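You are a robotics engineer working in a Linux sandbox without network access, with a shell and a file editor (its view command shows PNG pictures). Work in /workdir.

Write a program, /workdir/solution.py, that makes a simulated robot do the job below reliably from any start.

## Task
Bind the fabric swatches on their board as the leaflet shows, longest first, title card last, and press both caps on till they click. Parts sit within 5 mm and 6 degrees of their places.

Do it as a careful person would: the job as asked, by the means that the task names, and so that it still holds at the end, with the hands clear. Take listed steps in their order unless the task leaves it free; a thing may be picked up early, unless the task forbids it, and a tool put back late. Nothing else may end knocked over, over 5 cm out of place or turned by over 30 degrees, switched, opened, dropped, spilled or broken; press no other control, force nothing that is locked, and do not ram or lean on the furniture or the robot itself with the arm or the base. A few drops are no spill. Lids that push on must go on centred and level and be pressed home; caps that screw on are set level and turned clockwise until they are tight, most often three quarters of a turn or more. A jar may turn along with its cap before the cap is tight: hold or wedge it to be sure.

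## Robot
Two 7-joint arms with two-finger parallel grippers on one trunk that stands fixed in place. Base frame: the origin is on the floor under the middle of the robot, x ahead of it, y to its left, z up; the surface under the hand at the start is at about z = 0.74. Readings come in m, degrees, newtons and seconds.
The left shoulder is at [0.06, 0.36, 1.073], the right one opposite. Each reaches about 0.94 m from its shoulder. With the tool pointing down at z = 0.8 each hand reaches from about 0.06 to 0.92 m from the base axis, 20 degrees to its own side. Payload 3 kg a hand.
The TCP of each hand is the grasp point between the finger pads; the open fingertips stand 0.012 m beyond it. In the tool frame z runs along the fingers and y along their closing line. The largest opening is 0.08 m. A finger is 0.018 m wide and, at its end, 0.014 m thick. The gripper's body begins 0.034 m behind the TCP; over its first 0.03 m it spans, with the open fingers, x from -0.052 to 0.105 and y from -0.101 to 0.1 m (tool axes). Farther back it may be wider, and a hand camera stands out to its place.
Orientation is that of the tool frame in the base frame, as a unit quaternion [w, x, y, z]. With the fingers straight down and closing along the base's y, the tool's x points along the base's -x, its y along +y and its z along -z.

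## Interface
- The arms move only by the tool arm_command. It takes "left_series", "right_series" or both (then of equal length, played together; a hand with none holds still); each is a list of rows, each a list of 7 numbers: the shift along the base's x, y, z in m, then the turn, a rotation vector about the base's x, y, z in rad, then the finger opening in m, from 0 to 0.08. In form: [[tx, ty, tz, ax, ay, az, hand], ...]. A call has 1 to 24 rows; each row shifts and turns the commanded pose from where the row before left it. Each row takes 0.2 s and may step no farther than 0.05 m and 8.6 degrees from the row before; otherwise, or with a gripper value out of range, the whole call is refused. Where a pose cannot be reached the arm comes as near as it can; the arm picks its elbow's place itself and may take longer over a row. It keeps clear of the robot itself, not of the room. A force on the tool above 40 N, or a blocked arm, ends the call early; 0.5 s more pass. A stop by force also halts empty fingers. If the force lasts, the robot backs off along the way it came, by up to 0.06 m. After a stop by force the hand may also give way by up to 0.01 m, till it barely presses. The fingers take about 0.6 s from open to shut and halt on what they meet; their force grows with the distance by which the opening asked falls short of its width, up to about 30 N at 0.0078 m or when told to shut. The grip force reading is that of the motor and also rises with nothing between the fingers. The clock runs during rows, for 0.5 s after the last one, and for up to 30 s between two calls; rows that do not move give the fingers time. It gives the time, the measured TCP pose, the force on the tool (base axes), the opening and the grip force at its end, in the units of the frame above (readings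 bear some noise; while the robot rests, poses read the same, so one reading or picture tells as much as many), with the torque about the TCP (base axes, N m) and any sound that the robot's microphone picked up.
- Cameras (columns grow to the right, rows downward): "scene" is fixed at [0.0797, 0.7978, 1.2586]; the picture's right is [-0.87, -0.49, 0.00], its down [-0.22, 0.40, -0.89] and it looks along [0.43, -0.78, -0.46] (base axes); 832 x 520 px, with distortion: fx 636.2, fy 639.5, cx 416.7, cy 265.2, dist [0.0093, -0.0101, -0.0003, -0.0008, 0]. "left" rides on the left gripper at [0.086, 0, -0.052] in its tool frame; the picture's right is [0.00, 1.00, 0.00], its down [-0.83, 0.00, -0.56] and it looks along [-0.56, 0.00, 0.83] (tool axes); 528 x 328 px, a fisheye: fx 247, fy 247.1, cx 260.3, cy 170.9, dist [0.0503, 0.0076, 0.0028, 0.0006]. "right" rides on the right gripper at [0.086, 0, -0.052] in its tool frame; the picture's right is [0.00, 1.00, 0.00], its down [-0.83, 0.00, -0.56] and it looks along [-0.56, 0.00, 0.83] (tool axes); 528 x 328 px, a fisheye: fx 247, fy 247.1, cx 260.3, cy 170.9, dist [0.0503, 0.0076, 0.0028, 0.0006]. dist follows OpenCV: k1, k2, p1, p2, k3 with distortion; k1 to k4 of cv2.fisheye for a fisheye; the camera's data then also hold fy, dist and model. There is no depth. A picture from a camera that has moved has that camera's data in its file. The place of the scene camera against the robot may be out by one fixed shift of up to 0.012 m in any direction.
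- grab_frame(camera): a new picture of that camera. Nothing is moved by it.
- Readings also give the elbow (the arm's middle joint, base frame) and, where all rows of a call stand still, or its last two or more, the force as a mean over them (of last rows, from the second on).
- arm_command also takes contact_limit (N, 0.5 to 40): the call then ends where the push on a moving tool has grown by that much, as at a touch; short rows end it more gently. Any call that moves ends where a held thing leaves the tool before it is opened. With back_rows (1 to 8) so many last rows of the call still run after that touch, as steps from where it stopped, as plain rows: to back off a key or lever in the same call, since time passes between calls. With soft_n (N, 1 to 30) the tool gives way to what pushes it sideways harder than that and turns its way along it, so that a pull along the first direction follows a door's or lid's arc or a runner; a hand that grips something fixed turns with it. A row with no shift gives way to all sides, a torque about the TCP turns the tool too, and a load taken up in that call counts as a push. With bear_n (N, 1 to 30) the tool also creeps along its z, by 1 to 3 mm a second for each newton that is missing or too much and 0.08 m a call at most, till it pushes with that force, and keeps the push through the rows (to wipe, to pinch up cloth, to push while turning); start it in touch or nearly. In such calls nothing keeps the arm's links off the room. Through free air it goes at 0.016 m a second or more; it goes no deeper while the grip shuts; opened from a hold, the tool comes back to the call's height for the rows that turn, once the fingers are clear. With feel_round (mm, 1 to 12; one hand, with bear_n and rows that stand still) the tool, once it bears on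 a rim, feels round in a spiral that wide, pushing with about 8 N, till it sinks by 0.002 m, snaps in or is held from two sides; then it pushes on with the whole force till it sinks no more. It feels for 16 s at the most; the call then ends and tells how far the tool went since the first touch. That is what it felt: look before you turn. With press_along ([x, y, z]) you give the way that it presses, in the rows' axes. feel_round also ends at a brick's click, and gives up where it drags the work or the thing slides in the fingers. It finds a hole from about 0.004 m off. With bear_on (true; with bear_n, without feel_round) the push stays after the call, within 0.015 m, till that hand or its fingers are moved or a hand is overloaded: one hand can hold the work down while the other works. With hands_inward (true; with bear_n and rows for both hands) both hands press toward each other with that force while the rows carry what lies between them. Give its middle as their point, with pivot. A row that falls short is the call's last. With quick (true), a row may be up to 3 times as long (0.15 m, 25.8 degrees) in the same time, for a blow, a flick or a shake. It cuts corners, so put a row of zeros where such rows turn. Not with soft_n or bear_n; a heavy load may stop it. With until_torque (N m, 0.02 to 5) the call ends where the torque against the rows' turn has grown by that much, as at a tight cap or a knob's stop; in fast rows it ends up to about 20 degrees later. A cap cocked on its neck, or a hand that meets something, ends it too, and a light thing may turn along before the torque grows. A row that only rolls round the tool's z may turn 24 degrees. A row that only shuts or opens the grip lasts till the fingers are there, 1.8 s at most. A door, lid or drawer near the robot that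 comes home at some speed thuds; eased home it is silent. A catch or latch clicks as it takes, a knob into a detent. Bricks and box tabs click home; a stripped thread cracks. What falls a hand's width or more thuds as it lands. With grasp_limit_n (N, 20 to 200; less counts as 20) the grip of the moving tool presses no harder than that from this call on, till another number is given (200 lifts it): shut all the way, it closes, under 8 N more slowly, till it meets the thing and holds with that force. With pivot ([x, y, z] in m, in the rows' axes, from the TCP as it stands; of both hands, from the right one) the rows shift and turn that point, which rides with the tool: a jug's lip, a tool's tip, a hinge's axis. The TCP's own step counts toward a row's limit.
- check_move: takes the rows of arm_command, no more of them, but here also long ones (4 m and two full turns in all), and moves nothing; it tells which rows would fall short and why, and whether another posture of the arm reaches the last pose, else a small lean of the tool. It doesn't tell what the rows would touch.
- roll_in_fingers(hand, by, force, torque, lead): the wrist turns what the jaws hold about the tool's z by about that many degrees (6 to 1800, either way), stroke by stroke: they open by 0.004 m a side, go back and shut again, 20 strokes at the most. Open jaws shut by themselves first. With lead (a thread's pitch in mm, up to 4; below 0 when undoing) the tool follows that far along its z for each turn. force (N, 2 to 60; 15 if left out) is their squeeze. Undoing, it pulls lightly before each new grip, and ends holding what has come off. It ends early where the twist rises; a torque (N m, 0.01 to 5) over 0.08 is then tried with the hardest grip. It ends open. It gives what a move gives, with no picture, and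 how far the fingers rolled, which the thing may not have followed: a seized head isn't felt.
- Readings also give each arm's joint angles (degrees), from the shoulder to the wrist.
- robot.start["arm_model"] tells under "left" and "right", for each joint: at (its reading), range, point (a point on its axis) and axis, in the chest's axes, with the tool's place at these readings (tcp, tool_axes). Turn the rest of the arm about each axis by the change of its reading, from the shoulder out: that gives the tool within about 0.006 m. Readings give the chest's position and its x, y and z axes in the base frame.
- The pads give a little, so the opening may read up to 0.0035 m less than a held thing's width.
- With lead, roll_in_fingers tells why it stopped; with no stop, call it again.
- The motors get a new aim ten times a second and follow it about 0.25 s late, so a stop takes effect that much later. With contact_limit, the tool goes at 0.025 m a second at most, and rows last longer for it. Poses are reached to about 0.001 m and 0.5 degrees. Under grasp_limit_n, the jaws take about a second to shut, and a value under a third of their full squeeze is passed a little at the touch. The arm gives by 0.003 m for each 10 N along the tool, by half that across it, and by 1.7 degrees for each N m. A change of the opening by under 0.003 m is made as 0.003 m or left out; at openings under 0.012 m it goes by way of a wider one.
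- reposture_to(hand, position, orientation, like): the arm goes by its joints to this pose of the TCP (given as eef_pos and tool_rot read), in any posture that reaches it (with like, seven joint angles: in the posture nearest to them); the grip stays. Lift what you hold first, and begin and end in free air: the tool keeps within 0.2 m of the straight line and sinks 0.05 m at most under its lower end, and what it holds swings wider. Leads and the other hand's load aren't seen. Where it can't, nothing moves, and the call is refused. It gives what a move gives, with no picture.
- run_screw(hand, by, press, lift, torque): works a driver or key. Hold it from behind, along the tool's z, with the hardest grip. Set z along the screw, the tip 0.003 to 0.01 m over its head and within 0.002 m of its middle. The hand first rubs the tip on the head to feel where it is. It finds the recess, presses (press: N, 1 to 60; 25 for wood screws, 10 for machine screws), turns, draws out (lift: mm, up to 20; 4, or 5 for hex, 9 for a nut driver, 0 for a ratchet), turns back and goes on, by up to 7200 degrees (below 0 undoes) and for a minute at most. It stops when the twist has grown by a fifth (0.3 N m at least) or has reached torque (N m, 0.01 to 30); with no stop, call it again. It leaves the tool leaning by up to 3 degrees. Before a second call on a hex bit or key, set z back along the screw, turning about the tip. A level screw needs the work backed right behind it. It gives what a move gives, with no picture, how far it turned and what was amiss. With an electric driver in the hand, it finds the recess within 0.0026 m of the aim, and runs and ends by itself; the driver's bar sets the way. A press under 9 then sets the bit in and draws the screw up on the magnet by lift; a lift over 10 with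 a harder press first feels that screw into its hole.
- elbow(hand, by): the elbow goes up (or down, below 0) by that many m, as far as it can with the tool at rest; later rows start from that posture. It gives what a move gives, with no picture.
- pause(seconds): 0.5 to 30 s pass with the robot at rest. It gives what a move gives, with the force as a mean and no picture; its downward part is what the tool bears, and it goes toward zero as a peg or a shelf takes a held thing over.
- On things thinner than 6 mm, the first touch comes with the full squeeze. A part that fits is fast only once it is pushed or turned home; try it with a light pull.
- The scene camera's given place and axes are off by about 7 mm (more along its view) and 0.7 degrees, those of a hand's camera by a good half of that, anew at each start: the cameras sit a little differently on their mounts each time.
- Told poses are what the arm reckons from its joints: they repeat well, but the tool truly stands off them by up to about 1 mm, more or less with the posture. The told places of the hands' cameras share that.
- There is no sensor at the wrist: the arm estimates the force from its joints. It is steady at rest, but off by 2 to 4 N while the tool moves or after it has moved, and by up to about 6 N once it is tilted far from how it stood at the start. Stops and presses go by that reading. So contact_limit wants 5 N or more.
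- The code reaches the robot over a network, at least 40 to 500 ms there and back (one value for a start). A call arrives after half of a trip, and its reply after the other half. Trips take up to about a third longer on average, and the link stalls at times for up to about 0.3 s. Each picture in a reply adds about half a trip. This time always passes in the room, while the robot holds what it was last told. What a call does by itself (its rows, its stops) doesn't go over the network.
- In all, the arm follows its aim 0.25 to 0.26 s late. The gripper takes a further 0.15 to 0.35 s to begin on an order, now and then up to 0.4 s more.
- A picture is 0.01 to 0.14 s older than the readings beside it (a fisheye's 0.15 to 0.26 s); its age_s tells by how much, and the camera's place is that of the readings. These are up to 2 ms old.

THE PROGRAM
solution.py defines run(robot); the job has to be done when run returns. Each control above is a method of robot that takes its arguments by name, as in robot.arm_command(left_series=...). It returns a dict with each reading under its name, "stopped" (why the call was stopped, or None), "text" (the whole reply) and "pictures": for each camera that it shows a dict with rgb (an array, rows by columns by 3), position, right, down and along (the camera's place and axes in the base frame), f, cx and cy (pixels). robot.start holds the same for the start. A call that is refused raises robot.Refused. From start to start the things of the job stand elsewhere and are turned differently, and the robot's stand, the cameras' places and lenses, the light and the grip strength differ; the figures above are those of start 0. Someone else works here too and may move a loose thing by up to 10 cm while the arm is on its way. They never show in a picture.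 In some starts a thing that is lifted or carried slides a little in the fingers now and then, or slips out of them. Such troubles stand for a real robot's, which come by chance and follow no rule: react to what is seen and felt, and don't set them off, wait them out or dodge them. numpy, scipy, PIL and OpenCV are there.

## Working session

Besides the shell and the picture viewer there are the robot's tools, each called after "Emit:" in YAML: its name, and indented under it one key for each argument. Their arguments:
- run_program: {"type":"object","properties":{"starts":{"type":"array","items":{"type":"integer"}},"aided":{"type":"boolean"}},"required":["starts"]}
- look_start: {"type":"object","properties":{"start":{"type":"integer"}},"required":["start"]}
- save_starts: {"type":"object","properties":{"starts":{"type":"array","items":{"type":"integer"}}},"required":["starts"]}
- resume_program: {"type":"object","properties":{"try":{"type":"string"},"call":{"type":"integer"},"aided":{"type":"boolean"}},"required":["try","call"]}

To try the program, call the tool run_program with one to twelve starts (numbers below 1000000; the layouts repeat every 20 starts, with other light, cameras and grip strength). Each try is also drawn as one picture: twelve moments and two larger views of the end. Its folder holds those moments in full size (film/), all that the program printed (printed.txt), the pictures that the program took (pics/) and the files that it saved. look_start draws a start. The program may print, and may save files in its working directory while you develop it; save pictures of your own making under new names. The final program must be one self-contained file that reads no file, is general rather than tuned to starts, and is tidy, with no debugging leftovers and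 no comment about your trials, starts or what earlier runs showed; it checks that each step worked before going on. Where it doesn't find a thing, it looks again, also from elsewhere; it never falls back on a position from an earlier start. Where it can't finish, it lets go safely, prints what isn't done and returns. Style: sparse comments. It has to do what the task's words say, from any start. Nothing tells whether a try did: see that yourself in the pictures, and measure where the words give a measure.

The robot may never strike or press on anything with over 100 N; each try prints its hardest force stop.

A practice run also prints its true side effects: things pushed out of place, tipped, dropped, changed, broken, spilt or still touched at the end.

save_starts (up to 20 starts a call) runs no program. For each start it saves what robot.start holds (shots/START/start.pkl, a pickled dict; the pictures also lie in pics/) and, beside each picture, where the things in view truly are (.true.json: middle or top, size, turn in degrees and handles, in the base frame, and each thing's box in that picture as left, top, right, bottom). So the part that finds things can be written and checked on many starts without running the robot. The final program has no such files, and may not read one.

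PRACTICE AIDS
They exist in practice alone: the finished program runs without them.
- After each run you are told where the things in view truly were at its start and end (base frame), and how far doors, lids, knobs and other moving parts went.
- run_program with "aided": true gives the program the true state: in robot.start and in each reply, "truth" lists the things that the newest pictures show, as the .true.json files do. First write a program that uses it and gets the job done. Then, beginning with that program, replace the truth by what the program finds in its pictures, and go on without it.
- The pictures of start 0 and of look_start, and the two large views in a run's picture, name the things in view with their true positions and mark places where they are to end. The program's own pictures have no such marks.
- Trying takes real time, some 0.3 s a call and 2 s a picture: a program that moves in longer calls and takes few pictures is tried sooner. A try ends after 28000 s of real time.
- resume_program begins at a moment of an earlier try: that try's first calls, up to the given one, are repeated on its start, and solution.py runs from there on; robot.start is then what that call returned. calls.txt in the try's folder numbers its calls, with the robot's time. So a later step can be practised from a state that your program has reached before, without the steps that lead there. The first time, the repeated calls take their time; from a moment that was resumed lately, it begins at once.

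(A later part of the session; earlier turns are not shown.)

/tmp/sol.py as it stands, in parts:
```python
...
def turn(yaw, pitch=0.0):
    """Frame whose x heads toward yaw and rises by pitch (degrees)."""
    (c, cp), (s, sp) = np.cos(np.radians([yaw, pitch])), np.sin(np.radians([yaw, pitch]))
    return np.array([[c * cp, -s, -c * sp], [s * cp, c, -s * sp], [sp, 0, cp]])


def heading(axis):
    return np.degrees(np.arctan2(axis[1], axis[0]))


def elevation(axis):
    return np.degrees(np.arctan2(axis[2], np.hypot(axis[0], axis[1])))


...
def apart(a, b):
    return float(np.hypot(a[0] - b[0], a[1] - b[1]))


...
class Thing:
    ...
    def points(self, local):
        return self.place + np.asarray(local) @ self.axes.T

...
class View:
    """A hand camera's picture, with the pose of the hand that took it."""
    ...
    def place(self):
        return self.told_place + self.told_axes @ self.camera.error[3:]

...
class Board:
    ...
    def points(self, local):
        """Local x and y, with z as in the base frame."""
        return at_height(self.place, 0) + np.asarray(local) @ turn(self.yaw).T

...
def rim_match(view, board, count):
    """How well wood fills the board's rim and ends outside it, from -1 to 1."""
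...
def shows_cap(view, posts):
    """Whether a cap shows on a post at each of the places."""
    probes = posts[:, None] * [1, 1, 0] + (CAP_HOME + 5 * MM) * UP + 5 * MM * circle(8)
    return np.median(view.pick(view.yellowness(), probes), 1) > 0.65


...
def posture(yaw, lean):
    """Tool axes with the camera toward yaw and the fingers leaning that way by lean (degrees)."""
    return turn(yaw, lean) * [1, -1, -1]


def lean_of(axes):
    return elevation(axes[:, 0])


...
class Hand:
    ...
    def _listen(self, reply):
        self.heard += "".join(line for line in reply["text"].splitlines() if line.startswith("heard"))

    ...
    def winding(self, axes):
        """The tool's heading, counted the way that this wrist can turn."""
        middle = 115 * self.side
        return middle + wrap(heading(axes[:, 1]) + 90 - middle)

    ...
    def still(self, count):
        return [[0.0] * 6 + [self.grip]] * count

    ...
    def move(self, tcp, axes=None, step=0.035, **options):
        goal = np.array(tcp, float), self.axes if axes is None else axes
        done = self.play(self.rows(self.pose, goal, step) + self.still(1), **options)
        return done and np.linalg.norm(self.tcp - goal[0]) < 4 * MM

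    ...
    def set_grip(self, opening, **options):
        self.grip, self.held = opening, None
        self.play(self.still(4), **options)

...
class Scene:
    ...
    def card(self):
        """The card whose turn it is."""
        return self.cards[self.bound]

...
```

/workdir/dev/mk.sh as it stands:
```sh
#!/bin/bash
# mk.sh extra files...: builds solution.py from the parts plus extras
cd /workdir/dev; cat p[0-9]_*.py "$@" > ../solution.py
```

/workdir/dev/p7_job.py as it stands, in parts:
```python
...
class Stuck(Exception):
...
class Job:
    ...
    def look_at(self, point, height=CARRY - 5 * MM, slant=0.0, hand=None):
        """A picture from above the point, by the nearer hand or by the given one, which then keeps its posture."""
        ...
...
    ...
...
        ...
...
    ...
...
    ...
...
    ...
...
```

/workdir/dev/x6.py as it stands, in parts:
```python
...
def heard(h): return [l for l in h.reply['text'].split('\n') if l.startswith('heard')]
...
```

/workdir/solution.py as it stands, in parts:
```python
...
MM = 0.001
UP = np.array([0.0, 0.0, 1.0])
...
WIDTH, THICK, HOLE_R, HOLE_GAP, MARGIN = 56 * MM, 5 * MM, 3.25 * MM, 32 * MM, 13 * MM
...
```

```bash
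    def views_around(self, near, hand=None):
        """Pictures from above a place, then from all round it and, with empty hands, from all over the table."""
        spots = [near + step for step in np.vstack([[0, 0, 0], 0.09 * circle(5)])]
        if not hand:
            spots += sorted(lattice([0.43, 0.61, 0.79], [-0.42, -0.25, -0.08, 0.09, 0.26, 0.43]), key=lambda spot: apart(spot, near))
        for spot in spots:
            yield self.look_at(np.array([np.clip(spot[0], 0.42, self.scene.leaflet - 0.04), spot[1], ON_REST]), 0.89, hand=hand)

    def seek_board(self, hand):
        """Looks for the board with the loaded hand; failing that, puts the load down and searches the table."""
        scene, old = self.scene, self.scene.board
        for searcher in (hand, None):
            for view in self.views_around(old.place, searcher):
                scene.note_board(view)
                if scene.board is not old:
                    return
            self.put_down(hand)
        raise Stuck("the board was not found again")

    # ------------------------------------------------------------ making room for a good hold

    def put_down(self, hand, lean=None):
        """Lays what the hand holds on an open spot of the table, with the tool at that lean."""
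        if not hand.held:
            return
        held, around, aim = hand.held, self.scene.obstacles(), self.scene.board.yaw
        lean = np.clip(lean_of(held.axes.T) * np.sign(held.axes[0, 0]), -20, 45) if isinstance(held, Card) else lean
        lean = lean_of(hand.axes) if lean is None else lean

        def judge(spot, yaw):
            axes = posture(yaw, lean)
            thing = held.carried_by(spot, axes)
            tcp = spot + (max(TABLE - thing.corners()[:, 2].min(), landing((spot, axes), (0, 0), around[:0])) + 1.5 * MM) * UP
            cost = strain(hand.slack((tcp, axes), (at_height(tcp, CARRY), axes))) + abs(wrap(thing.yaw - aim)) / 60 * isinstance(held, Card)
            if cost == np.inf or thing.corners()[:, 0].min() < OPEN_TABLE[0, 0] - 0.05:
                return np.inf, None
            cost += 6 * ramp(-thing.gaps(around).min(), -0.04, 0) + 6 * (landing((tcp, axes), (0, held.width + 0.025), around) > 0)
            return cost, (tcp, axes)

        spots = lattice(*(np.arange(low, high, 0.02) for low, high in OPEN_TABLE.T), [TABLE])
        spots = spots[cKDTree(around[:, :2]).query(spots[:, :2])[0] > 0.045]
        options = [(apart(spot, hand.tcp) / 0.3 + apart(spot, [0.55, 0]) / 0.3 + abs(yaw - hand.winding(hand.axes)) / 400, spot, yaw)
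                   for spot in spots for yaw in hand.side * np.arange(-30, 270, 20)]
        _, pose = self.cheapest(options, judge)
        if pose and hand.travel(at_height(pose[0], CARRY), pose[1]):
            hand.lower(*pose)
        elif hand.held:
            hand.lower(at_height(hand.tcp, TABLE + 0.018), hand.axes)
        hand.set_grip(held.width + 0.012)
        hand.rise()

    def drag(self, thing):
        """Draws a thing that the fingers can't get round into the open, with the shut fingertips on its top."""
        around, skin = self.scene.obstacles(but=thing), thing.skin()
        around = around[thing.gaps(around) < 0.25]
        in_way = around[(thing.gaps(around) > 0) & (around[:, 2] > thing.corners()[:, 2].min() + 2 * MM)]
        middle = skin.mean(0)

        def judge_pull(step):
            hits = sum(np.sum(thing.gaps(in_way - share * step) < 0) for share in (0.25, 0.5, 0.75, 1))
            goal = (middle + step)[:2]
            outside = np.linalg.norm(goal - np.clip(goal, *OPEN_TABLE)) - np.linalg.norm(middle[:2] - np.clip(middle[:2], *OPEN_TABLE))
            return hits / 15 + 4 * ramp(-thing.gaps(around - step).min(), -0.025, 0.015) + max(outside, 0) / 0.015, step

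        def judge_press(hand, axes):
            tcp = middle + landing((middle, axes), (0, 0), skin) * UP
            end = at_height(tcp + step, TABLE + thing.width * isinstance(thing, Cap) + THICK + 0.012)
            poses = [(tcp + share * (end - tcp), axes) for share in (0, 0.5, 1)]
            blocked = max(landing((tcp + share * step, axes), (0, 0.006), around) for share in (0, 0.5, 1)) > 0
            return strain(hand.slack(*poses, (at_height(tcp, CARRY), axes))) + 8 * blocked, (hand, tcp, axes)

        _, step = self.cheapest([(far / 0.05, far * way) for far in (0.03, 0.05, 0.07, 0.1) for way in circle(16)], judge_pull)
        _, plan = self.cheapest([(abs(lean) / 15 - hand.side * middle[1] + 1, hand, posture(yaw, lean)) for hand in self.hands
                                 for yaw in range(0, 360, 20) for lean in (0, 15, -15, 30)], judge_press)
        if not plan:
            raise Stuck("a part lies out of reach")
        hand, tcp, axes = plan
        self.make_room(hand)
        hand.grip = 0.0
        if hand.travel(at_height(tcp, max(CARRY, tcp[2] + 0.02)), axes) and hand.move(tcp + 0.012 * UP, contact_limit=9):
            hand.move(tcp - 0.008 * UP, step=2 * MM, contact_limit=6)
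            hand.move(hand.tcp + step, step=5 * MM, bear_n=6)
        hand.rise()
        hand.set_grip(0.07)
        return thing.place + step

    # ------------------------------------------------------------ cards

    def seek_card(self, near):
        scene = self.scene
        for view in self.views_around(near):
            if scene.note_cards(view):
                scene.note_cards(self.look_at(scene.card.points([-0.01, 0, 0])))
                return
        raise Stuck(f"card {scene.bound + 1} was not found again")

    def board_poses(self, held):
        """Where the hand looks at the posts, hovers over them and lets go of the held card."""
        scene = self.scene
        spots = [[-0.032, 0, POST_TOP + THICK + 0.02], [0, 0, POST_TOP + THICK + 3 * MM], [0, 0, stack_top(scene.bound + 1) + MM]]
        look, hover, low = (held.tool_pose(scene.board.points(spot), turn(scene.board.yaw)) for spot in spots)
        return look, hover, low

    def threading(self, hand, held, around):
        """The cost of threading the card with that hold, and the height at which the hand has to let go."""
        look, hover, low = self.board_poses(held)
        angles = sight_angles(look, np.vstack([self.scene.board.tips, held.carried_by(*look).points(HOLES)]))
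        cost = strain(hand.slack(look, hover, low))
        if cost == np.inf or angles.min() < 3 or angles.max() > 56:
            return np.inf, None
        z = low[0][2] + max(0, landing(low, (WIDTH - 6 * MM, 0.069), around) + MM)
        return (cost + max(0, z - low[0][2] - 8 * MM) / (5 * MM), z) if z < hover[0][2] - 7.5 * MM else (np.inf, None)

    def plan_card(self):
        """The hand, the hold and the opening for the next card; a hold that doesn't suit the board is the last choice."""
        card, around = self.scene.card, self.scene.obstacles()

        def judge(hand, hold, back, opening, margin):
            tcp, axes = card.points([-back, 0, 2 * MM]), card.axes @ hold
            cost = strain(hand.slack((tcp, axes), (at_height(tcp, CARRY), axes)))
            lift = max(0, landing((tcp, axes), (WIDTH - 2 * MM, opening + 2 * margin), around) + GAP) if cost < np.inf else 1
            if finger_depth(hold) - 2 * MM - lift * card.axes[2, 2] < BITE:
                return np.inf, None
            held = card.held_by(tcp + lift * UP, axes)
            return cost + lift / (1.5 * MM) + min(self.threading(hand, held, around)[0], DETOUR), (hand, held, opening)

        openings = [(0, 0.072, 5 * MM), (0.5, 0.067, 4 * MM), (1.3, 0.063, 3 * MM), (3.5, 0.062, MM)]
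        return self.cheapest([(abs(lean - 20) / 30 + abs(back - 35 * MM) / 0.03 + tight + 0.5 - hand.side * card.place[1] + flip / 90,
                               hand, posture(flip, lean), back, opening, margin)
                              for hand in self.hands for flip in (0, 180) for lean in (20, 27, 34, 41, 12, 4, -4, -12)
                              for back in np.array([35, 29, 42, 49, 56, 68, 82, 100, 15, 0]) * MM if back < card.length - 0.021
                              for tight, opening, margin in openings], judge)[1]

    def pick_card(self, hand, held, opening):
        """Takes the next card by its edges, unless it lies otherwise than was planned for."""
        scene = self.scene
        self.make_room(hand)
        hand.grip = opening
        planned = scene.card
        tcp, axes = held.tool_pose(planned.place, planned.axes)
        if not hand.travel(at_height(tcp, max(CARRY - 0.01, tcp[2] + 0.04)), axes):
            return False
        for last in (False, True):
            view = hand.look()
            scene.note_caps(view)
            if not scene.note_cards(view) and view.sees(scene.card.points(HOLES)).all():
                self.seek_card(planned.place)
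                return False
            card = scene.card
            if np.linalg.norm(card.place - planned.place) > 8 * MM or np.linalg.norm(card.axes - planned.axes) > 0.15:
                return False
            tcp, axes = held.tool_pose(card.place, card.axes)
            tcp[2] += max(0, landing((tcp, axes), (opening, opening), np.empty((0, 3))) + GAP)
            if not (hand.lower(tcp, axes) if last else hand.move(tcp + 0.028 * UP, axes, contact_limit=9)):
                break
        else:
            if hand.grasp(card, 20):
                hand.rise()
                return True
        hand.rise()
        self.seek_card(planned.place)
        return False

    def regard_card(self, hand):
        """A new picture, by which the hold on the card is updated; also tells whether the card sat still."""
        view = hand.look()
        if not hand.held:
            return view, False
        last = hand.load
        best = fit_card(view, last, level=False)
        if best.support < 0.75:
            for pitch in (0, -8, 8, -18, 18, -30, 30):
                for slide in lattice([0, -4 * MM, 4 * MM, -9 * MM, 9 * MM], [0], [0, -4 * MM]):
                    swing = spin(last.axes[:, 1] * np.radians(pitch))
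                    guess = last.moved(hand.tcp + swing @ (last.points(slide) - hand.tcp), swing @ last.axes)
                    best = max(best, fit_card(view, guess, level=False), key=lambda card: card.support)
                if best.support > 0.85:
                    break
        best = best if best.support > 0.55 else last
        view.hide(best.corners(1.5 * MM))
        hand.held = best.held_by(*hand.pose)
        return view, np.linalg.norm(best.place - last.place) < 0.9 * MM

    def thread_card(self, hand):
        """Lowers the held card over the posts and lets go; it stays in the hand if that can't be done."""
        scene = self.scene
        self.regard_card(hand)
        for _ in range(6):
            if not hand.held or self.threading(hand, hand.held, scene.obstacles())[0] == np.inf:
                return
            hand.travel(*self.board_poses(hand.held)[0])
            view, _ = self.regard_card(hand)
            if not self.board_is_there(hand, view):
                continue
            for _ in range(3):
                tcp, axes = self.board_poses(hand.held)[1]
                there = hand.move(tcp + 3 * MM * UP, axes) and hand.held and hand.settle(tcp, axes)
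                view, steady = self.regard_card(hand)
                if steady or not there or not hand.held:
                    break
            z = self.threading(hand, hand.held, scene.obstacles())[1] if there and steady else None
            if not z or rim_match(view, scene.board, scene.bound) < -0.2:
                continue
            touched = not hand.move(at_height(hand.tcp, z), step=5 * MM, contact_limit=7)
            view, _ = self.regard_card(hand)
            if hand.held and hand.load.place[2] < POST_TOP + 1.5 * MM and rim_match(view, scene.board, scene.bound) > -0.2:
                if touched:
                    hand.move(hand.tcp + MM * UP)
                hand.set_grip(0.068)
            hand.rise(tcp[2] + 0.01)

    def board_is_there(self, hand, view):
        """Whether the loaded hand's picture shows the board where it was expected; it is sought if it doesn't show."""
        old = self.scene.board
        if not hand.held or self.scene.note_board(view):
            return bool(hand.held)
        if self.scene.board is old:
            self.seek_board(hand)
        return False

    def bind_card(self):
        scene = self.scene
        for self.setbacks in range(TRIES):
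            plan = self.plan_card()
            if not plan:
                self.seek_card(self.drag(scene.card))
            elif self.pick_card(*plan):
                hand = plan[0]
                self.thread_card(hand)
                self.put_down(hand)
                hand.set_grip(0.068) if hand.grip == 0 else None
                near = hand.tcp
                if apart(near, scene.board.place) < 0.1:
                    views = (self.look_at(scene.board.place, CARRY - 0.01, slant, hand) for slant in (15, -10))
                    if any(scene.shows_card_home(view) for view in views):
                        scene.bound += 1
                        return
                self.seek_card(near)
        raise Stuck(f"card {scene.bound + 1} could not be put on the posts")

    # ------------------------------------------------------------ caps

    def seek_caps(self, near):
        scene, views = self.scene, self.views_around(near)
        while len(scene.caps) < 2 - scene.capped and (view := next(views, None)):
            scene.note_caps(view)
        if not scene.caps:
            raise Stuck("a cap was not found")

    def examine_cap(self, cap):
        """Looks at a cap from three places to see where and how it lies; None if it isn't there."""
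        scene, hand = self.scene, self.hands[int(cap.place[1] < 0)]
        views = [self.look_at(cap.place)]
        for aside in (1, -1):
            views.append(self.look_at(cap.place + hand.axes @ [0.02, 0.055 * aside, 0] * [1, 1, 0], hand=hand))
        scene.note_caps(views[0])
        cap = min(scene.caps, key=lambda other: apart(other.place, cap.place), default=None)
        if cap is None or not all(view.sees(cap.place) for view in views):
            return None
        scene.caps.remove(cap)
        cap = best_cap(views, fit_cap(views, cap).place)
        if cap.support < 0.5:
            return None
        scene.caps.append(cap)
        return cap

    def capping(self, hand, lean):
        """The cost and the tool axes of the best way to put a cap on the next post at that lean."""
        scene = self.scene
        around, tip = scene.obstacles(posts=[1 - scene.capped]), scene.board.tips[scene.capped]

        def judge(axes):
            tcp = at_height(tip, CAP_HOME - CAP_H / 2 + finger_depth(axes) + 1.6 * MM)
            cost = strain(hand.slack((tcp, axes), self.post_lookouts(hand, axes)[0]))
            return (cost + sum(penalty * (landing((tcp, axes), (0.014, opening), around) > 0)
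                               for opening, penalty in ((0.025, 20), (0.034, 2))) if cost < np.inf else cost), axes

        bearing = heading(tip - hand.shoulder)
        cost, axes = self.cheapest([(abs(roll - 30) / 300, posture(bearing + roll * hand.side, lean)) for roll in range(-30, 300, 10)], judge)
        return (cost, axes) if cost < 20 else (np.inf, None)

    def post_lookouts(self, hand, axes):
        """Poses from which a hand that holds a cap sees both posts from one side, the better one first."""
        tcp, _ = hand.lookout(self.scene.board.place, axes, CARRY - 5 * MM, 22 - lean_of(axes))
        return sorted(((tcp + aside * axes[:, 1] * [1, 1, 0], axes) for aside in (0.04, -0.04)), key=lambda pose: -min(hand.slack(pose), 0.04))

    def plan_cap(self, cap):
        """The hand, its pose and opening to take the cap, and the lean at which an overturned cap has to be set down."""
        around, dome = self.scene.obstacles(but=cap), cap.axes[:, 2]

        def judge(hand, axes, opening, after):
            tcp = cap.place + (finger_depth(axes) - CAP_H / 2 + 1.6 * MM) * UP
            cost = strain(hand.slack((tcp, axes), (at_height(tcp, CARRY), axes)))
            lift = max(0, landing((tcp, axes), (0.015, opening + 4 * MM), around) + GAP) if cost < np.inf else 1
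            return (cost + lift / MM, (hand, tcp + lift * UP - cap.place, axes, opening, after)) if lift < 4.5 * MM else (np.inf, None)

        ways = []
        for hand in self.hands:
            if dome[2] > 0.9:
                for lean in (5, 14, 23, 32, -5, -14):
                    cost = abs(lean - 5) / 25 + min(self.capping(hand, lean)[0], DETOUR)
                    ways += [(cost, hand, yaw, lean, None) for yaw in range(0, 360, 10)]
                continue
            for yaw in (range(0, 360, 15) if dome[2] < -0.9 else heading(dome) + np.array([0, 180])):
                for lean, after in [(lean, 47) for lean in (-26, -18, -10)] + [(lean, -26) for lean in (47, 39, 31)]:
                    if (posture(yaw, after) @ posture(yaw, lean).T @ dome)[2] > dome[2] + 0.3:
                        ways.append(((73 - abs(after - lean)) / 10, hand, yaw, lean, after))
        return self.cheapest([(cost + tight + 0.5 - hand.side * cap.place[1]
                               + abs(hand.side * (hand.winding(posture(yaw, 0)) - heading(cap.place - hand.shoulder)) - 30) / 300,
                               hand, posture(yaw, lean), opening, after)
                              for cost, hand, yaw, lean, after in ways for tight, opening in ((0, 0.034), (1, 0.024))], judge)[1]

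    def pick_cap(self, cap, hand, offset, axes, opening):
        """Takes the cap, unless it has been moved."""
        self.make_room(hand)
        hand.grip = opening
        if not hand.travel(*hand.drawn_in(*hand.lookout(cap.place, axes, CARRY, 8))):
            return False
        views = [hand.look()]
        seen = fit_cap(views, cap)
        if seen.support < 0.45:
            return False
        tcp = seen.place + offset
        if not (hand.move(at_height(tcp, hand.tcp[2]), axes) and hand.move(tcp + 0.025 * UP, contact_limit=9)):
            return False
        views.append(hand.look())
        seen = fit_cap(views, seen)
        if seen.support < 0.45:
            return False
        base = TABLE + CAP_H / 2 if seen.place[2] < TABLE + CAP_H / 2 + 2.5 * MM else seen.place[2]
        if hand.lower(at_height(seen.place, base) + offset, axes) and hand.grasp(seen, 25):
            # The fingers have centred the cap sideways; its apparent height is set so that this picture agrees lengthwise.
            view = hand.look()
            gripped = fit_cap([view], seen)
            ray, ahead = gripped.place - view.place, turn(hand.winding(axes))[:, 0]
            shift = np.clip((seen.place - gripped.place) @ ahead, -1.5 * MM, 1.5 * MM)
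            hand.held = gripped.moved(gripped.place + ray * shift / min(ray @ ahead, -0.05)).held_by(*hand.pose)
            self.scene.caps.remove(cap)
        hand.rise()
        return hand.grip == 0

    def regard_cap(self, hand):
        """A new picture, by which the hold on the cap is updated; also tells whether the cap sat still."""
        view = hand.look()
        if not hand.held:
            return view, False
        last = hand.load
        best = max((fit_cap([view], last.moved(last.place - sunk * MM * UP)) for sunk in (0, 3, 6)), key=lambda cap: cap.support)
        place = view.hit(view.project(best.place), last.place[2])
        away = (last.place - view.place) * [1, 1, 0]
        outward = (place - last.place) @ away / (away @ away)
        if outward * np.linalg.norm(away) < -1.3 * MM:
            place = place - outward * away + outward * (view.place[2] - last.place[2]) * UP
        if best.support > 0.35:
            hand.held = last.moved(place).held_by(*hand.pose)
        return view, np.linalg.norm(hand.load.place - last.place) < 0.8 * MM

    def set_cap(self, hand):
        """Sets the held cap on the next post, presses it till it clicks and lets go; tells whether it clicked."""
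        scene, lean, misses = self.scene, lean_of(hand.axes), 0
        guesses = np.vstack([[0, 0, 0], 2 * MM * circle(6)[[0, 3, 1, 4, 2, 5]]])
        for attempt in range(10):
            axes = self.capping(hand, lean)[1]
            if not hand.held or axes is None or misses == len(guesses):
                break
            hand.travel(*self.post_lookouts(hand, axes)[(attempt - misses) % 2])
            view, _ = self.regard_cap(hand)
            if not self.board_is_there(hand, view):
                continue
            aim = scene.board.tips[scene.capped] + (CAP_H / 2 + 3 * MM) * UP + turn(hand.winding(axes)) @ guesses[misses]
            for _ in range(3):
                tcp = aim - axes @ hand.held.place
                there = hand.move(tcp + 3 * MM * UP, axes) and hand.held and hand.settle(tcp, axes)
                view, steady = self.regard_cap(hand)
                if steady or not there or not hand.held:
                    break
            if not there or not steady or rim_match(view, scene.board, scene.bound) < -0.2:
                continue
            hand.heard = ""
            hand.move(hand.tcp + (CAP_HOME + 4 * MM - aim[2]) * UP, step=3 * MM, contact_limit=7)
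            if hand.held and hand.load.place[2] < CAP_HOME + 6.5 * MM:
                for force in (14, 22, 30):
                    hand.move(hand.tcp - 0.014 * UP, step=3 * MM, contact_limit=force)
                    clicked = "snap" in hand.heard or "click" in hand.heard
                    if clicked:
                        hand.set_grip(0.025)
                        return True
                    if not hand.stopped or not hand.held:
                        break
            misses += 1
        return False

    def fit_cap_on(self):
        scene = self.scene
        near = scene.board.place
        for self.setbacks in range(TRIES):
            self.seek_caps(near)
            choice = sorted(scene.caps, key=lambda cap: apart(cap.place, scene.board.place))
            cap = self.examine_cap(choice[self.setbacks // 6 % len(choice)])
            if not cap:
                continue
            plan = self.plan_cap(cap)
            if not plan:
                scene.caps.remove(cap) if (near := self.drag(cap)) is not None else None
                continue
            hand, *grip, after = plan
            if not self.pick_cap(cap, hand, *grip):
                continue
            if after is None and self.set_cap(hand):
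                post = scene.board.tips[scene.capped]
                if any(shows_cap(self.look_at(post, slant=slant, hand=hand), post[None])[0] for slant in (10, 30)):
                    scene.capped += 1
                    return
            self.put_down(hand, after)
            hand.set_grip(0.034) if hand.grip == 0 else None
            near = hand.tcp
        raise Stuck("a cap could not be put on its post")

    def finish(self, refusal):
        """Lays down what is still held and takes both hands out of the way."""
        for hand in sorted(self.hands, key=lambda hand: hand.held is None):
            try:
                self.put_down(hand)
                hand.park()
            except refusal as reason:
                print(f"The {hand.name} hand could not be parked: {reason}")


def run(robot):
    job = Job(robot)
    try:
        job.survey()
        while job.scene.bound < len(LENGTHS):
            job.bind_card()
        while job.scene.capped < 2:
            job.fit_cap_on()
        print("Done: all cards are bound and both caps clicked.")
    except (Stuck, robot.Refused) as trouble:
        print(f"Not done: {trouble}; {job.scene.bound} of 8 cards and {job.scene.capped} of 2 caps are on.")
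    finally:
        job.finish(robot.Refused)
E
cat > /tmp/off.py <<'E'
import sys; sys.path.insert(0,"/workdir/dev")
from util import *
class R:
    def __init__(s,n): s.start=pickle.load(open(f'/workdir/shots/{n}/start.pkl','rb'))
def build(n):
    job=Job(R(n)); sc=job.scene; T=truth(n)
    cs=sorted(tcards(T),key=lambda c:-c[0])
    if len(cs)<8: return None
    b=[t for t in T if t['name']=='swatch board'][0]; y=b['yaw']+90; f=turn(y)
    mid=np.array(b['centre'])+f[:,0]*(BOARD_L/2-BOARD_END)
    sc.board=Board(mid+f[:,1]*0.016,mid-f[:,1]*0.016,MM)
    sc.lay_out([Card(at_height(p,ON_REST),turn(y),LENGTHS[i],i==7) for i,(L,p,y) in enumerate(cs)],[None]*8)
    sc.caps=[Cap(np.array(t['centre']),turn(0)) for t in T if 'cap' in t['name']]
    sc.leaflet=max([sc.leaflet]+[c.place[0]+CAP_R+12*MM for c in sc.caps])
    for h in job.hands: h.leaflet=sc.leaflet
    return job
if __name__=='__main__':
  for n in range(20):
    job=build(n)
    if not job: print(n,'incomplete'); continue
    sc=job.scene; out=[]; t0=time.time()
    for sc.bound in range(8):
        p=job.plan_card()
        if not p: out.append('NONE'); continue
        h,held,o=p; q=-held.place@held.axes*1000
        c=job.threading(h,held,sc.obstacles())[0]
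        out.append('%s%d/%d/%d/%d%s'%(h.name[0],-q[0],round(np.degrees(np.arcsin(held.axes[2,0]))),round(q[2]),o*1000,'' if c<99 else '*'))
    sc.bound=8; t1=time.time()
    for sc.capped in range(2):
        cap=min(sc.caps,key=lambda c:apart(c.place,sc.board.place)); p=job.plan_cap(cap); sc.caps.remove(cap)
        out.append('NONE' if not p else '%s%d/%d/%d%s'%(p[0].name[0].upper(),p[0].winding(p[2]),round(lean_of(p[2])),p[3]*1000,'' if job.capping(p[0],lean_of(p[2]))[0]<99 else '*'))
    print(n,' '.join(out),'%.1f %.1f'%(t1-t0,time.time()-t1))
E
python /tmp/off.py
```

```text
0 r35/20/2/72 l35/20/2/72 l35/20/2/72 r29/20/2/72 l14/20/2/72 r49/20/2/72 l41/20/2/72 r35/20/2/72 L0/5/34 L40/5/34 0.3 1.2
1 r34/20/2/72 l35/20/2/72 l35/20/2/72 r29/20/2/72 l29/34/2/72 r49/20/2/72 l41/20/2/72 r34/20/2/72 R10/5/34 R0/5/34 0.3 2.0
2 r35/20/2/72 l34/20/2/72 l34/20/2/72 r29/20/2/72 l34/-4/2/72 r49/20/2/72 l42/20/2/72 r35/20/2/72 L0/5/34 R-10/5/34 0.6 2.2
3 r35/20/2/72 l35/20/2/72 l35/20/2/72 r28/20/2/72 l29/34/2/72 r49/20/2/72 l42/20/2/72 r35/20/2/72 L10/5/34 R-20/5/34 0.3 1.9
4 r35/20/2/72 l35/20/2/72 l35/20/2/72 r28/20/2/72 l29/34/2/72 r14/20/2/72 l42/20/2/72 r35/20/2/72 R0/5/34 R10/5/34 0.5 2.7
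5 r34/20/2/72 l35/20/2/72 l34/27/2/72 r28/20/2/72 l28/34/2/72 r49/20/2/72 l41/20/2/72 r34/20/2/72 R0/5/34 L20/5/34 0.4 2.0
6 r34/20/2/72 l35/20/2/72 l35/27/2/67 r29/20/2/72 l28/34/2/72 r49/20/2/72 l41/20/2/72 r34/20/2/72 R10/5/34 L0/5/34 0.5 1.8
7 r35/20/2/72 l35/20/2/72 l35/20/2/72 r29/20/2/72 l15/20/2/72 r49/20/2/72 l41/20/2/72 r35/20/2/72 R30/5/34 L-20/5/34 0.4 1.9
8 r35/20/2/72 l35/20/2/72 l35/20/2/72 r29/20/2/72 l14/20/2/72 r49/20/2/72 l42/20/2/72 r35/20/2/72 L0/5/34 R-10/23/34 0.3 1.6
9 r35/20/2/72 l35/20/2/72 l34/20/2/72 r28/20/2/72 l14/20/2/72 r49/20/2/72 l42/20/2/72 r35/20/2/72 R-200/-14/34 R-10/14/34 0.4 2.4
10 r35/20/2/72 l35/20/2/72 l35/27/2/72 r29/20/2/72 l29/34/2/72 r48/20/2/72 l42/20/2/72 r35/20/2/72 R10/5/34 R0/5/34 0.4 3.5
11 r34/20/2/72 l34/20/2/72 l34/20/2/72 r29/20/2/72 l14/20/2/72 r49/20/2/72 l42/20/2/72 r34/20/2/72 L10/5/34 L-10/5/34 0.4 1.6
12 r42/-4/2/72 l34/4/2/72 l14/-12/2/72 r35/-12/2/72 l14/12/2/72 l42/4/2/72 l34/4/2/72 r35/-12/2/72 R0/5/34 L20/5/34 1.9 2.5
13 r34/20/2/72 l34/20/2/72 l34/20/2/72 r29/20/2/72 l28/34/2/72 r48/20/2/72 l41/20/2/72 r34/20/2/72 L20/5/34 R0/5/34 0.4 1.8
14 r35/20/2/72 l35/20/2/72 l35/20/2/72 r29/20/2/72 l29/34/2/72 r49/20/2/72 l42/20/2/72 r35/20/2/72 L10/5/34 R-40/5/34 0.4 1.4
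15 l35/20/2/72 l35/20/2/72 l35/20/2/72 r35/-4/2/72 l14/20/2/72 l49/20/2/72 l41/20/2/72 l35/20/2/72 L0/5/34 L10/5/34 0.4 2.0
16 r34/20/2/72 l35/20/2/72 l35/20/2/72 r29/20/2/72 l28/34/2/72 r49/20/2/72 l41/20/2/72 r34/20/2/72 R30/23/34 L-10/14/34 0.3 1.8
17 r35/20/2/72 l34/20/2/72 l34/20/2/72 r28/20/2/72 l28/34/2/72 r49/20/2/72 l41/20/2/72 r35/20/2/72 R10/5/34 L30/5/34 0.3 1.9
18 r34/20/2/72 l35/20/2/72 l35/20/2/72 r29/20/2/72 l14/20/2/72 r49/20/2/72 l41/20/2/72 r34/20/2/72 R0/5/34 R-10/5/34 0.3 1.8
19 r35/20/2/72 l35/20/2/72 l35/20/2/72 r35/27/2/72 l28/34/2/72 r49/20/2/72 l41/20/2/72 r35/20/2/72 L190/-14/34 L-10/5/34 0.4 1.2
```

```bash
cd /workdir/dev; python - <<'E'
s=open('p7_job.py').read()
def rep(a,b):
    global s
    assert s.count(a)==1,(s.count(a),a)
    s=s.replace(a,b)
rep('''    def put_down(self, hand, lean=None):
        """Lays what the hand holds on an open spot of the table, with the tool at that lean."""
''','''    def put_down(self, hand):
        """Lays what the hand holds on an open spot of the table, as nearly the right way up as the hand allows."""
''')
rep('''        lean = np.clip(lean_of(held.axes.T) * np.sign(held.axes[0, 0]), -20, 45) if isinstance(held, Card) else lean
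        lean = lean_of(hand.axes) if lean is None else lean
''','''        lean = np.clip(lean_of(held.axes.T), -26, 47)
''')
rep('''                hand.set_grip(0.068) if hand.grip == 0 else None
''','')
rep('''abs(back - 35 * MM) / 0.03 + tight + 0.5 - hand.side * card.place[1] + flip / 90,''','''abs(back - 35 * MM) / 0.03 + 1.5 * (back < 0.02) + tight + 0.5 - hand.side * card.place[1] + flip / 90,''')
rep("[35, 29, 42, 49, 56, 68, 82, 100, 15, 0]","[35, 29, 42, 49, 58, 68, 82, 100, 15, 0]")
rep('''        """The hand, its pose and opening to take the cap, and the lean at which an overturned cap has to be set down."""''','''        """The hand, its pose and its opening for the cap; an overturned one is taken so that leaning the hand rights it."""''')
rep("def judge(hand, axes, opening, after):","def judge(hand, axes, opening):")
rep("axes, opening, after)) if lift","axes, opening)) if lift")
rep('''[(cost, hand, yaw, lean, None) for yaw in range(0, 360, 10)]
                continue
            for yaw in (range(0, 360, 15) if dome[2] < -0.9 else heading(dome) + np.array([0, 180])):
                for lean, after in [(lean, 47) for lean in (-26, -18, -10)] + [(lean, -26) for lean in (47, 39, 31)]:
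                    if (posture(yaw, after) @ posture(yaw, lean).T @ dome)[2] > dome[2] + 0.3:
                        ways.append(((73 - abs(after - lean)) / 10, hand, yaw, lean, after))
''','''[(cost, hand, yaw, lean) for yaw in range(0, 360, 10)]
            elif dome[2] < -0.9:
                ways += [(0, hand, yaw, 40) for yaw in range(0, 360, 10)]
            else:
                ways += [(less / 10, hand, heading(dome), less - 26) for less in (0, 8, 16)]
                ways += [(less / 10, hand, heading(-dome), 47 - less) for less in (0, 8, 16)]
''')
rep("hand, posture(yaw, lean), opening, after)","hand, posture(yaw, lean), opening)")
rep("for cost, hand, yaw, lean, after in ways","for cost, hand, yaw, lean in ways")
rep('''presses it till it clicks and lets go; tells whether it clicked."""''','''presses it till it clicks and lets go; tells whether it is on."""''')
rep('''                for force in (14, 22, 30):
                    hand.move(hand.tcp - 0.014 * UP, step=3 * MM, contact_limit=force)
                    clicked = "snap" in hand.heard or "click" in hand.heard
                    if clicked:
                        hand.set_grip(0.025)
                        return True
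                    if not hand.stopped or not hand.held:
                        break
            misses += 1
        return False
''','''                return self.press_cap(hand)
            misses += 1
        return False

    def press_cap(self, hand):
        scene = self.scene
        for force in (14, 22, 30):
            hand.move(hand.tcp - 0.014 * UP, step=3 * MM, contact_limit=force)
            clicked = "snap" in hand.heard or "click" in hand.heard
            if clicked or not hand.stopped or not hand.held:
                break
        hand.set_grip(0.025)
        post = scene.board.tips[scene.capped]
        view = self.look_at(post, slant=15, hand=hand)
        covered = shows_cap(view, post[None])[0] and not find_board(view, scene.bound, scene.capped)
        if covered and not clicked:
            print("A cap sits on its post and was pressed hard, but no click was heard.")
        return clicked or covered
''')
a=s.index("            plan = self.plan_cap(cap)\n"); b=s.index('        raise Stuck("a cap could not be put')
s=s[:a]+'''            plan = self.plan_cap(cap)
            if not plan:
                near = self.drag(cap)
                scene.caps.remove(cap)
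            elif self.pick_cap(cap, *plan):
                hand = plan[0]
                if cap.tilt < 20 and self.set_cap(hand):
                    scene.capped += 1
                    return
                self.put_down(hand)
                near = hand.tcp
'''+s[b:]
rep("Done: all cards are bound and both caps clicked.","Done: all cards are bound and both caps are on.")
open('p7_job.py','w').write(s)
E
cat > dbg.py <<'E'


import pickle
def log(*a):
    print(*[np.round(x,4) if isinstance(x,(np.ndarray,float)) else x for x in a],file=open('log.txt','a'))
_play=Hand.play
def play(self,rows,**o):
    r=_play(self,rows,**o); L=self.reply; h=self.name
    snd=[l for l in L['text'].split('\n') if l.startswith('heard')]
    st=(L['stopped'] or '').split('): ')[-1][:45]
    log('  play',h[0],len(rows),o or '','->',L[h+'_eef_pos'],'hd %.0f ln %.0f'%(self.winding(self.axes),lean_of(self.axes)),'F',L[h+'_wrist_force'],'op',L[h+'_opening'],'t',L['t'],st and 'STOP '+st,snd or '',[l[:160] for l in L['text'].split('\n') if 'out of reach' in l] or '')
    return r
Hand.play=play
COUNT=[0]; TRUTH=[None]
def look(self,name=''):
    r=self.robot.grab_frame(camera=self.name); self._listen(r)
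    d={k:v for k,v in self.reply.items() if k!='pictures'}
    d['pic']=r['pictures'][self.name]; d['cam']=self.name; d['truth']=TRUTH[0]=r.get('truth'); d['error']=self.camera.error.copy(); d['gain']=self.camera.gain.copy()
    f='v%03d%s.pkl'%(COUNT[0],name); COUNT[0]+=1
    pickle.dump(d,open(f,'wb')); log('  look',f)
    v=View(d['pic'],self.camera,self.tcp,self.axes,self.opening); v.truth=d['truth']; v.name=f
    return v
Hand.look=look
def trace(cls,name,show=None):
    f=getattr(cls,name)
    def g(self,*a,**k):
        r=f(self,*a,**k)
        log(name.upper(),show(self,r,*a,**k) if show else r)
        return r
    setattr(cls,name,g)
def r1(x): return np.round(np.asarray(x,float),1).tolist()
def showheld(h):
    if not h: return None
    return 'pos %s lean %.1f roll %.1f yaw %.1f'%(r1(-h.place@h.axes*1000),lean_of(h.axes.T),np.degrees(h.axes[1,2]),np.degrees(h.axes[1,0]))
def showcard(c):
    s='at %s yaw %.0f pitch %.0f roll %.0f sup %.2f'%(r1(c.place*1000),c.yaw,elevation(c.axes[:,0]),elevation(c.axes[:,1]),c.support)
    for t in TRUTH[0] or []:
        if t['name'] in('fabric swatch','title card') and abs(t['size'][1]-c.length)<0.003:
            s+=' | err %s true tilt %d'%(r1((c.points([MARGIN-c.length/2,0,-THICK/2])-t['centre'])*1000),t['tilt'])
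    return s
def showcap(c):
    if not c: return None
    s='at %s dome %.0f/%.0f sup %.2f'%(r1(c.place*1000),heading(c.axes[:,2]),c.tilt,c.support)
    T=[t for t in TRUTH[0] or [] if 'cap' in t['name']]
    if T:
        t=min(T,key=lambda t:apart(t['centre'],c.place)); s+=' | err %s true tilt %d yaw %d'%(r1((c.place-t['centre'])*1000),t['tilt'],t['yaw'])
    return s
trace(Job,'calibrate',lambda s,r,h,v,a:(h.name,bool(r),np.round(np.degrees(h.camera.error[:3]),2).tolist(),r1(h.camera.error[3:]*1000)))
trace(Job,'plan_card',lambda s,r:'%d %s %s'%(s.scene.bound,r and '%s %s op %s'%(r[0].name,showheld(r[1]),r[2]),showcard(s.scene.card)))
trace(Job,'regard_card',lambda s,r,h:showheld(h.held))
trace(Job,'pick_card'); trace(Job,'thread_card',lambda s,r,h:'HELD' if h.held else ''); trace(Scene,'shows_card_home')
trace(Job,'seek_card',lambda s,r,n:showcard(s.scene.card)); trace(Job,'seek_board'); trace(Job,'drag')
_pd=Job.put_down
def put_down(self,hand):
    if hand.held: log('PUT_DOWN')
    return _pd(self,hand)
Job.put_down=put_down
_park=Hand.park
def park(self,straighten=False):
    if straighten: log('STRAIGHTEN',self.name)
    return _park(self,straighten)
Hand.park=park
_fb=find_board
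def find_board(v,c,k=False):
    b=_fb(v,c,k); log('  board',b and (r1(b.place*1000),r1(b.yaw),r1(apart(*b.tips)*1000),r1(rim_match(v,b,c)))); return b
trace(Job,'examine_cap',lambda s,r,c:showcap(r))
trace(Job,'plan_cap',lambda s,r,c:r and '%s hd %.0f lean %.0f op %s off %s'%(r[0].name,r[0].winding(r[2]),lean_of(r[2]),r[3],r1(r[1]*1000)))
trace(Job,'pick_cap')
trace(Job,'regard_cap',lambda s,r,h:h.held and r1(h.axes@h.held.place@turn(h.winding(h.axes))*1000))
trace(Job,'set_cap'); trace(Job,'press_cap')
_run=run
def run(robot):
    import traceback
    try: _run(robot)
    except Exception:
        log(traceback.format_exc()); raise
E
cat > inject.py <<'E'


CHANCE=0.55
_rng=[None]; _doom={'at':None,'n':{}}
_grasp=Hand.grasp
def grasp(self,thing,force):
    r=_grasp(self,thing,force)
    if _rng[0] is None: _rng[0]=np.random.default_rng(int(abs(np.asarray(self.robot.start['pictures']['left']['rgb'],float).sum())))
    key=getattr(thing,'length','cap'); n=_doom['n'].get(key,0); _doom['at']=None
    if r and _rng[0].random()<(0.75 if key=='cap' else CHANCE) and n<(3 if key=='cap' else 1):
        _doom['n'][key]=n+1; _doom['at']=_rng[0].random(); _doom['calls']=0
    return r
Hand.grasp=grasp
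_play2=Hand.play
def play2(self,rows,**o):
    if self.held and _doom['at'] is not None and not o:
        _doom['calls']+=1; u=_doom['at']
        if (_doom['calls']==1 and u<0.12) or (_doom['calls']==2 and u<0.92) or _doom['calls']==3:
            k=int(len(rows)*(_rng[0].random()*0.6 if _doom['calls']==1 else _rng[0].random())); _doom['at']=None
            w=self.held.width+0.012
            if k>20: _play2(self,rows[:k-3]); rows=rows[k-3:]; k=3
            rows=[list(r) for r in rows[:k+3]]+self.still(2)
            for r in rows[k:]: r[6]=w
            log('INJECTED DROP'); self.held=None
            _play2(self,rows); self.stopped='left the tool'
            return False
    return _play2(self,rows,**o)
Hand.play=play2
E
cat > rep.py <<'E'
import sys,glob,os,re
from collections import Counter
K={'PICK_CARD False':'pickF','HELD':'held','HOME False':'homeF','SEEK_CARD':'seekC','SEEK_BOARD':'seekB','PICK_CAP False':'capF','SET_CAP False':'setF','EXAMINE_CAP None':'exF','out of reach':'oor','STRAIGHTEN':'str','left the':'slip','INJECTED':'inj','PUT_DOWN':'put','DRAG':'drag','Traceback':'TRACE','passed its limit':'40N'}
for r in sorted(glob.glob(f'/workdir/runs/{sys.argv[1]}_start*'),key=lambda r:int(r.split('start')[1])):
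    L=open(r+'/log.txt').read().split('\n') if os.path.exists(r+'/log.txt') else []
    P=open(r+'/printed.txt').read().strip().split('\n') if os.path.exists(r+'/printed.txt') else ['']
    c=Counter(); caps=False
    for l in L:
        for k,v in K.items():
            if k in l: c[v]+=1
        caps|=l.startswith('EXAMINE_CAP')
        if "'contact_limit': 7}" in l and 'STOP' in l: c['capmiss' if caps else 'touch7']+=1
        if "'contact_limit': 9}" in l and 'STOP' in l: c['touch9']+=1
        if re.search(r"'contact_limit': (22|30)}",l): c['hard']+=1
    print(os.path.basename(r),' / '.join(P)[:110],' '.join(f'{k}={v}' for k,v in c.items()))
E
./mk.sh dbg.py; python /tmp/off.py | cut -c1-140 | sed -n '1,3p;10p;13p;17p'; python -c "import sys; sys.path.insert(0,'/workdir'); import solution"
```

```text
0 r35/20/2/72 l35/20/2/72 l35/20/2/72 r29/20/2/72 l58/20/2/72 r49/20/2/72 l41/20/2/72 r35/20/2/72 L0/5/34 L40/5/34 0.4 1.5
1 r34/20/2/72 l35/20/2/72 l35/20/2/72 r29/20/2/72 l29/34/2/72 r49/20/2/72 l41/20/2/72 r34/20/2/72 R10/5/34 R0/5/34 0.3 2.2
2 r35/20/2/72 l34/20/2/72 l34/20/2/72 r29/20/2/72 l34/-4/2/72 r49/20/2/72 l42/20/2/72 r35/20/2/72 L0/5/34 R-10/5/34 0.6 2.6
9 r35/20/2/72 l35/20/2/72 l34/20/2/72 r28/20/2/72 l58/20/2/72 r49/20/2/72 l42/20/2/72 r35/20/2/72 R-200/-14/34 R-10/14/34 0.5 2.4
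12 r42/-4/2/72 l34/4/2/72 l14/-12/2/72 r35/-12/2/72 l34/4/3/72 l42/4/2/72 l34/4/2/72 r35/-12/2/72 R0/5/34 L20/5/34 2.6 2.6
16 r34/20/2/72 l35/20/2/72 l35/20/2/72 r29/20/2/72 l28/34/2/72 r49/20/2/72 l41/20/2/72 r34/20/2/72 R30/23/34 L-10/14/34 0.4 2.1
```

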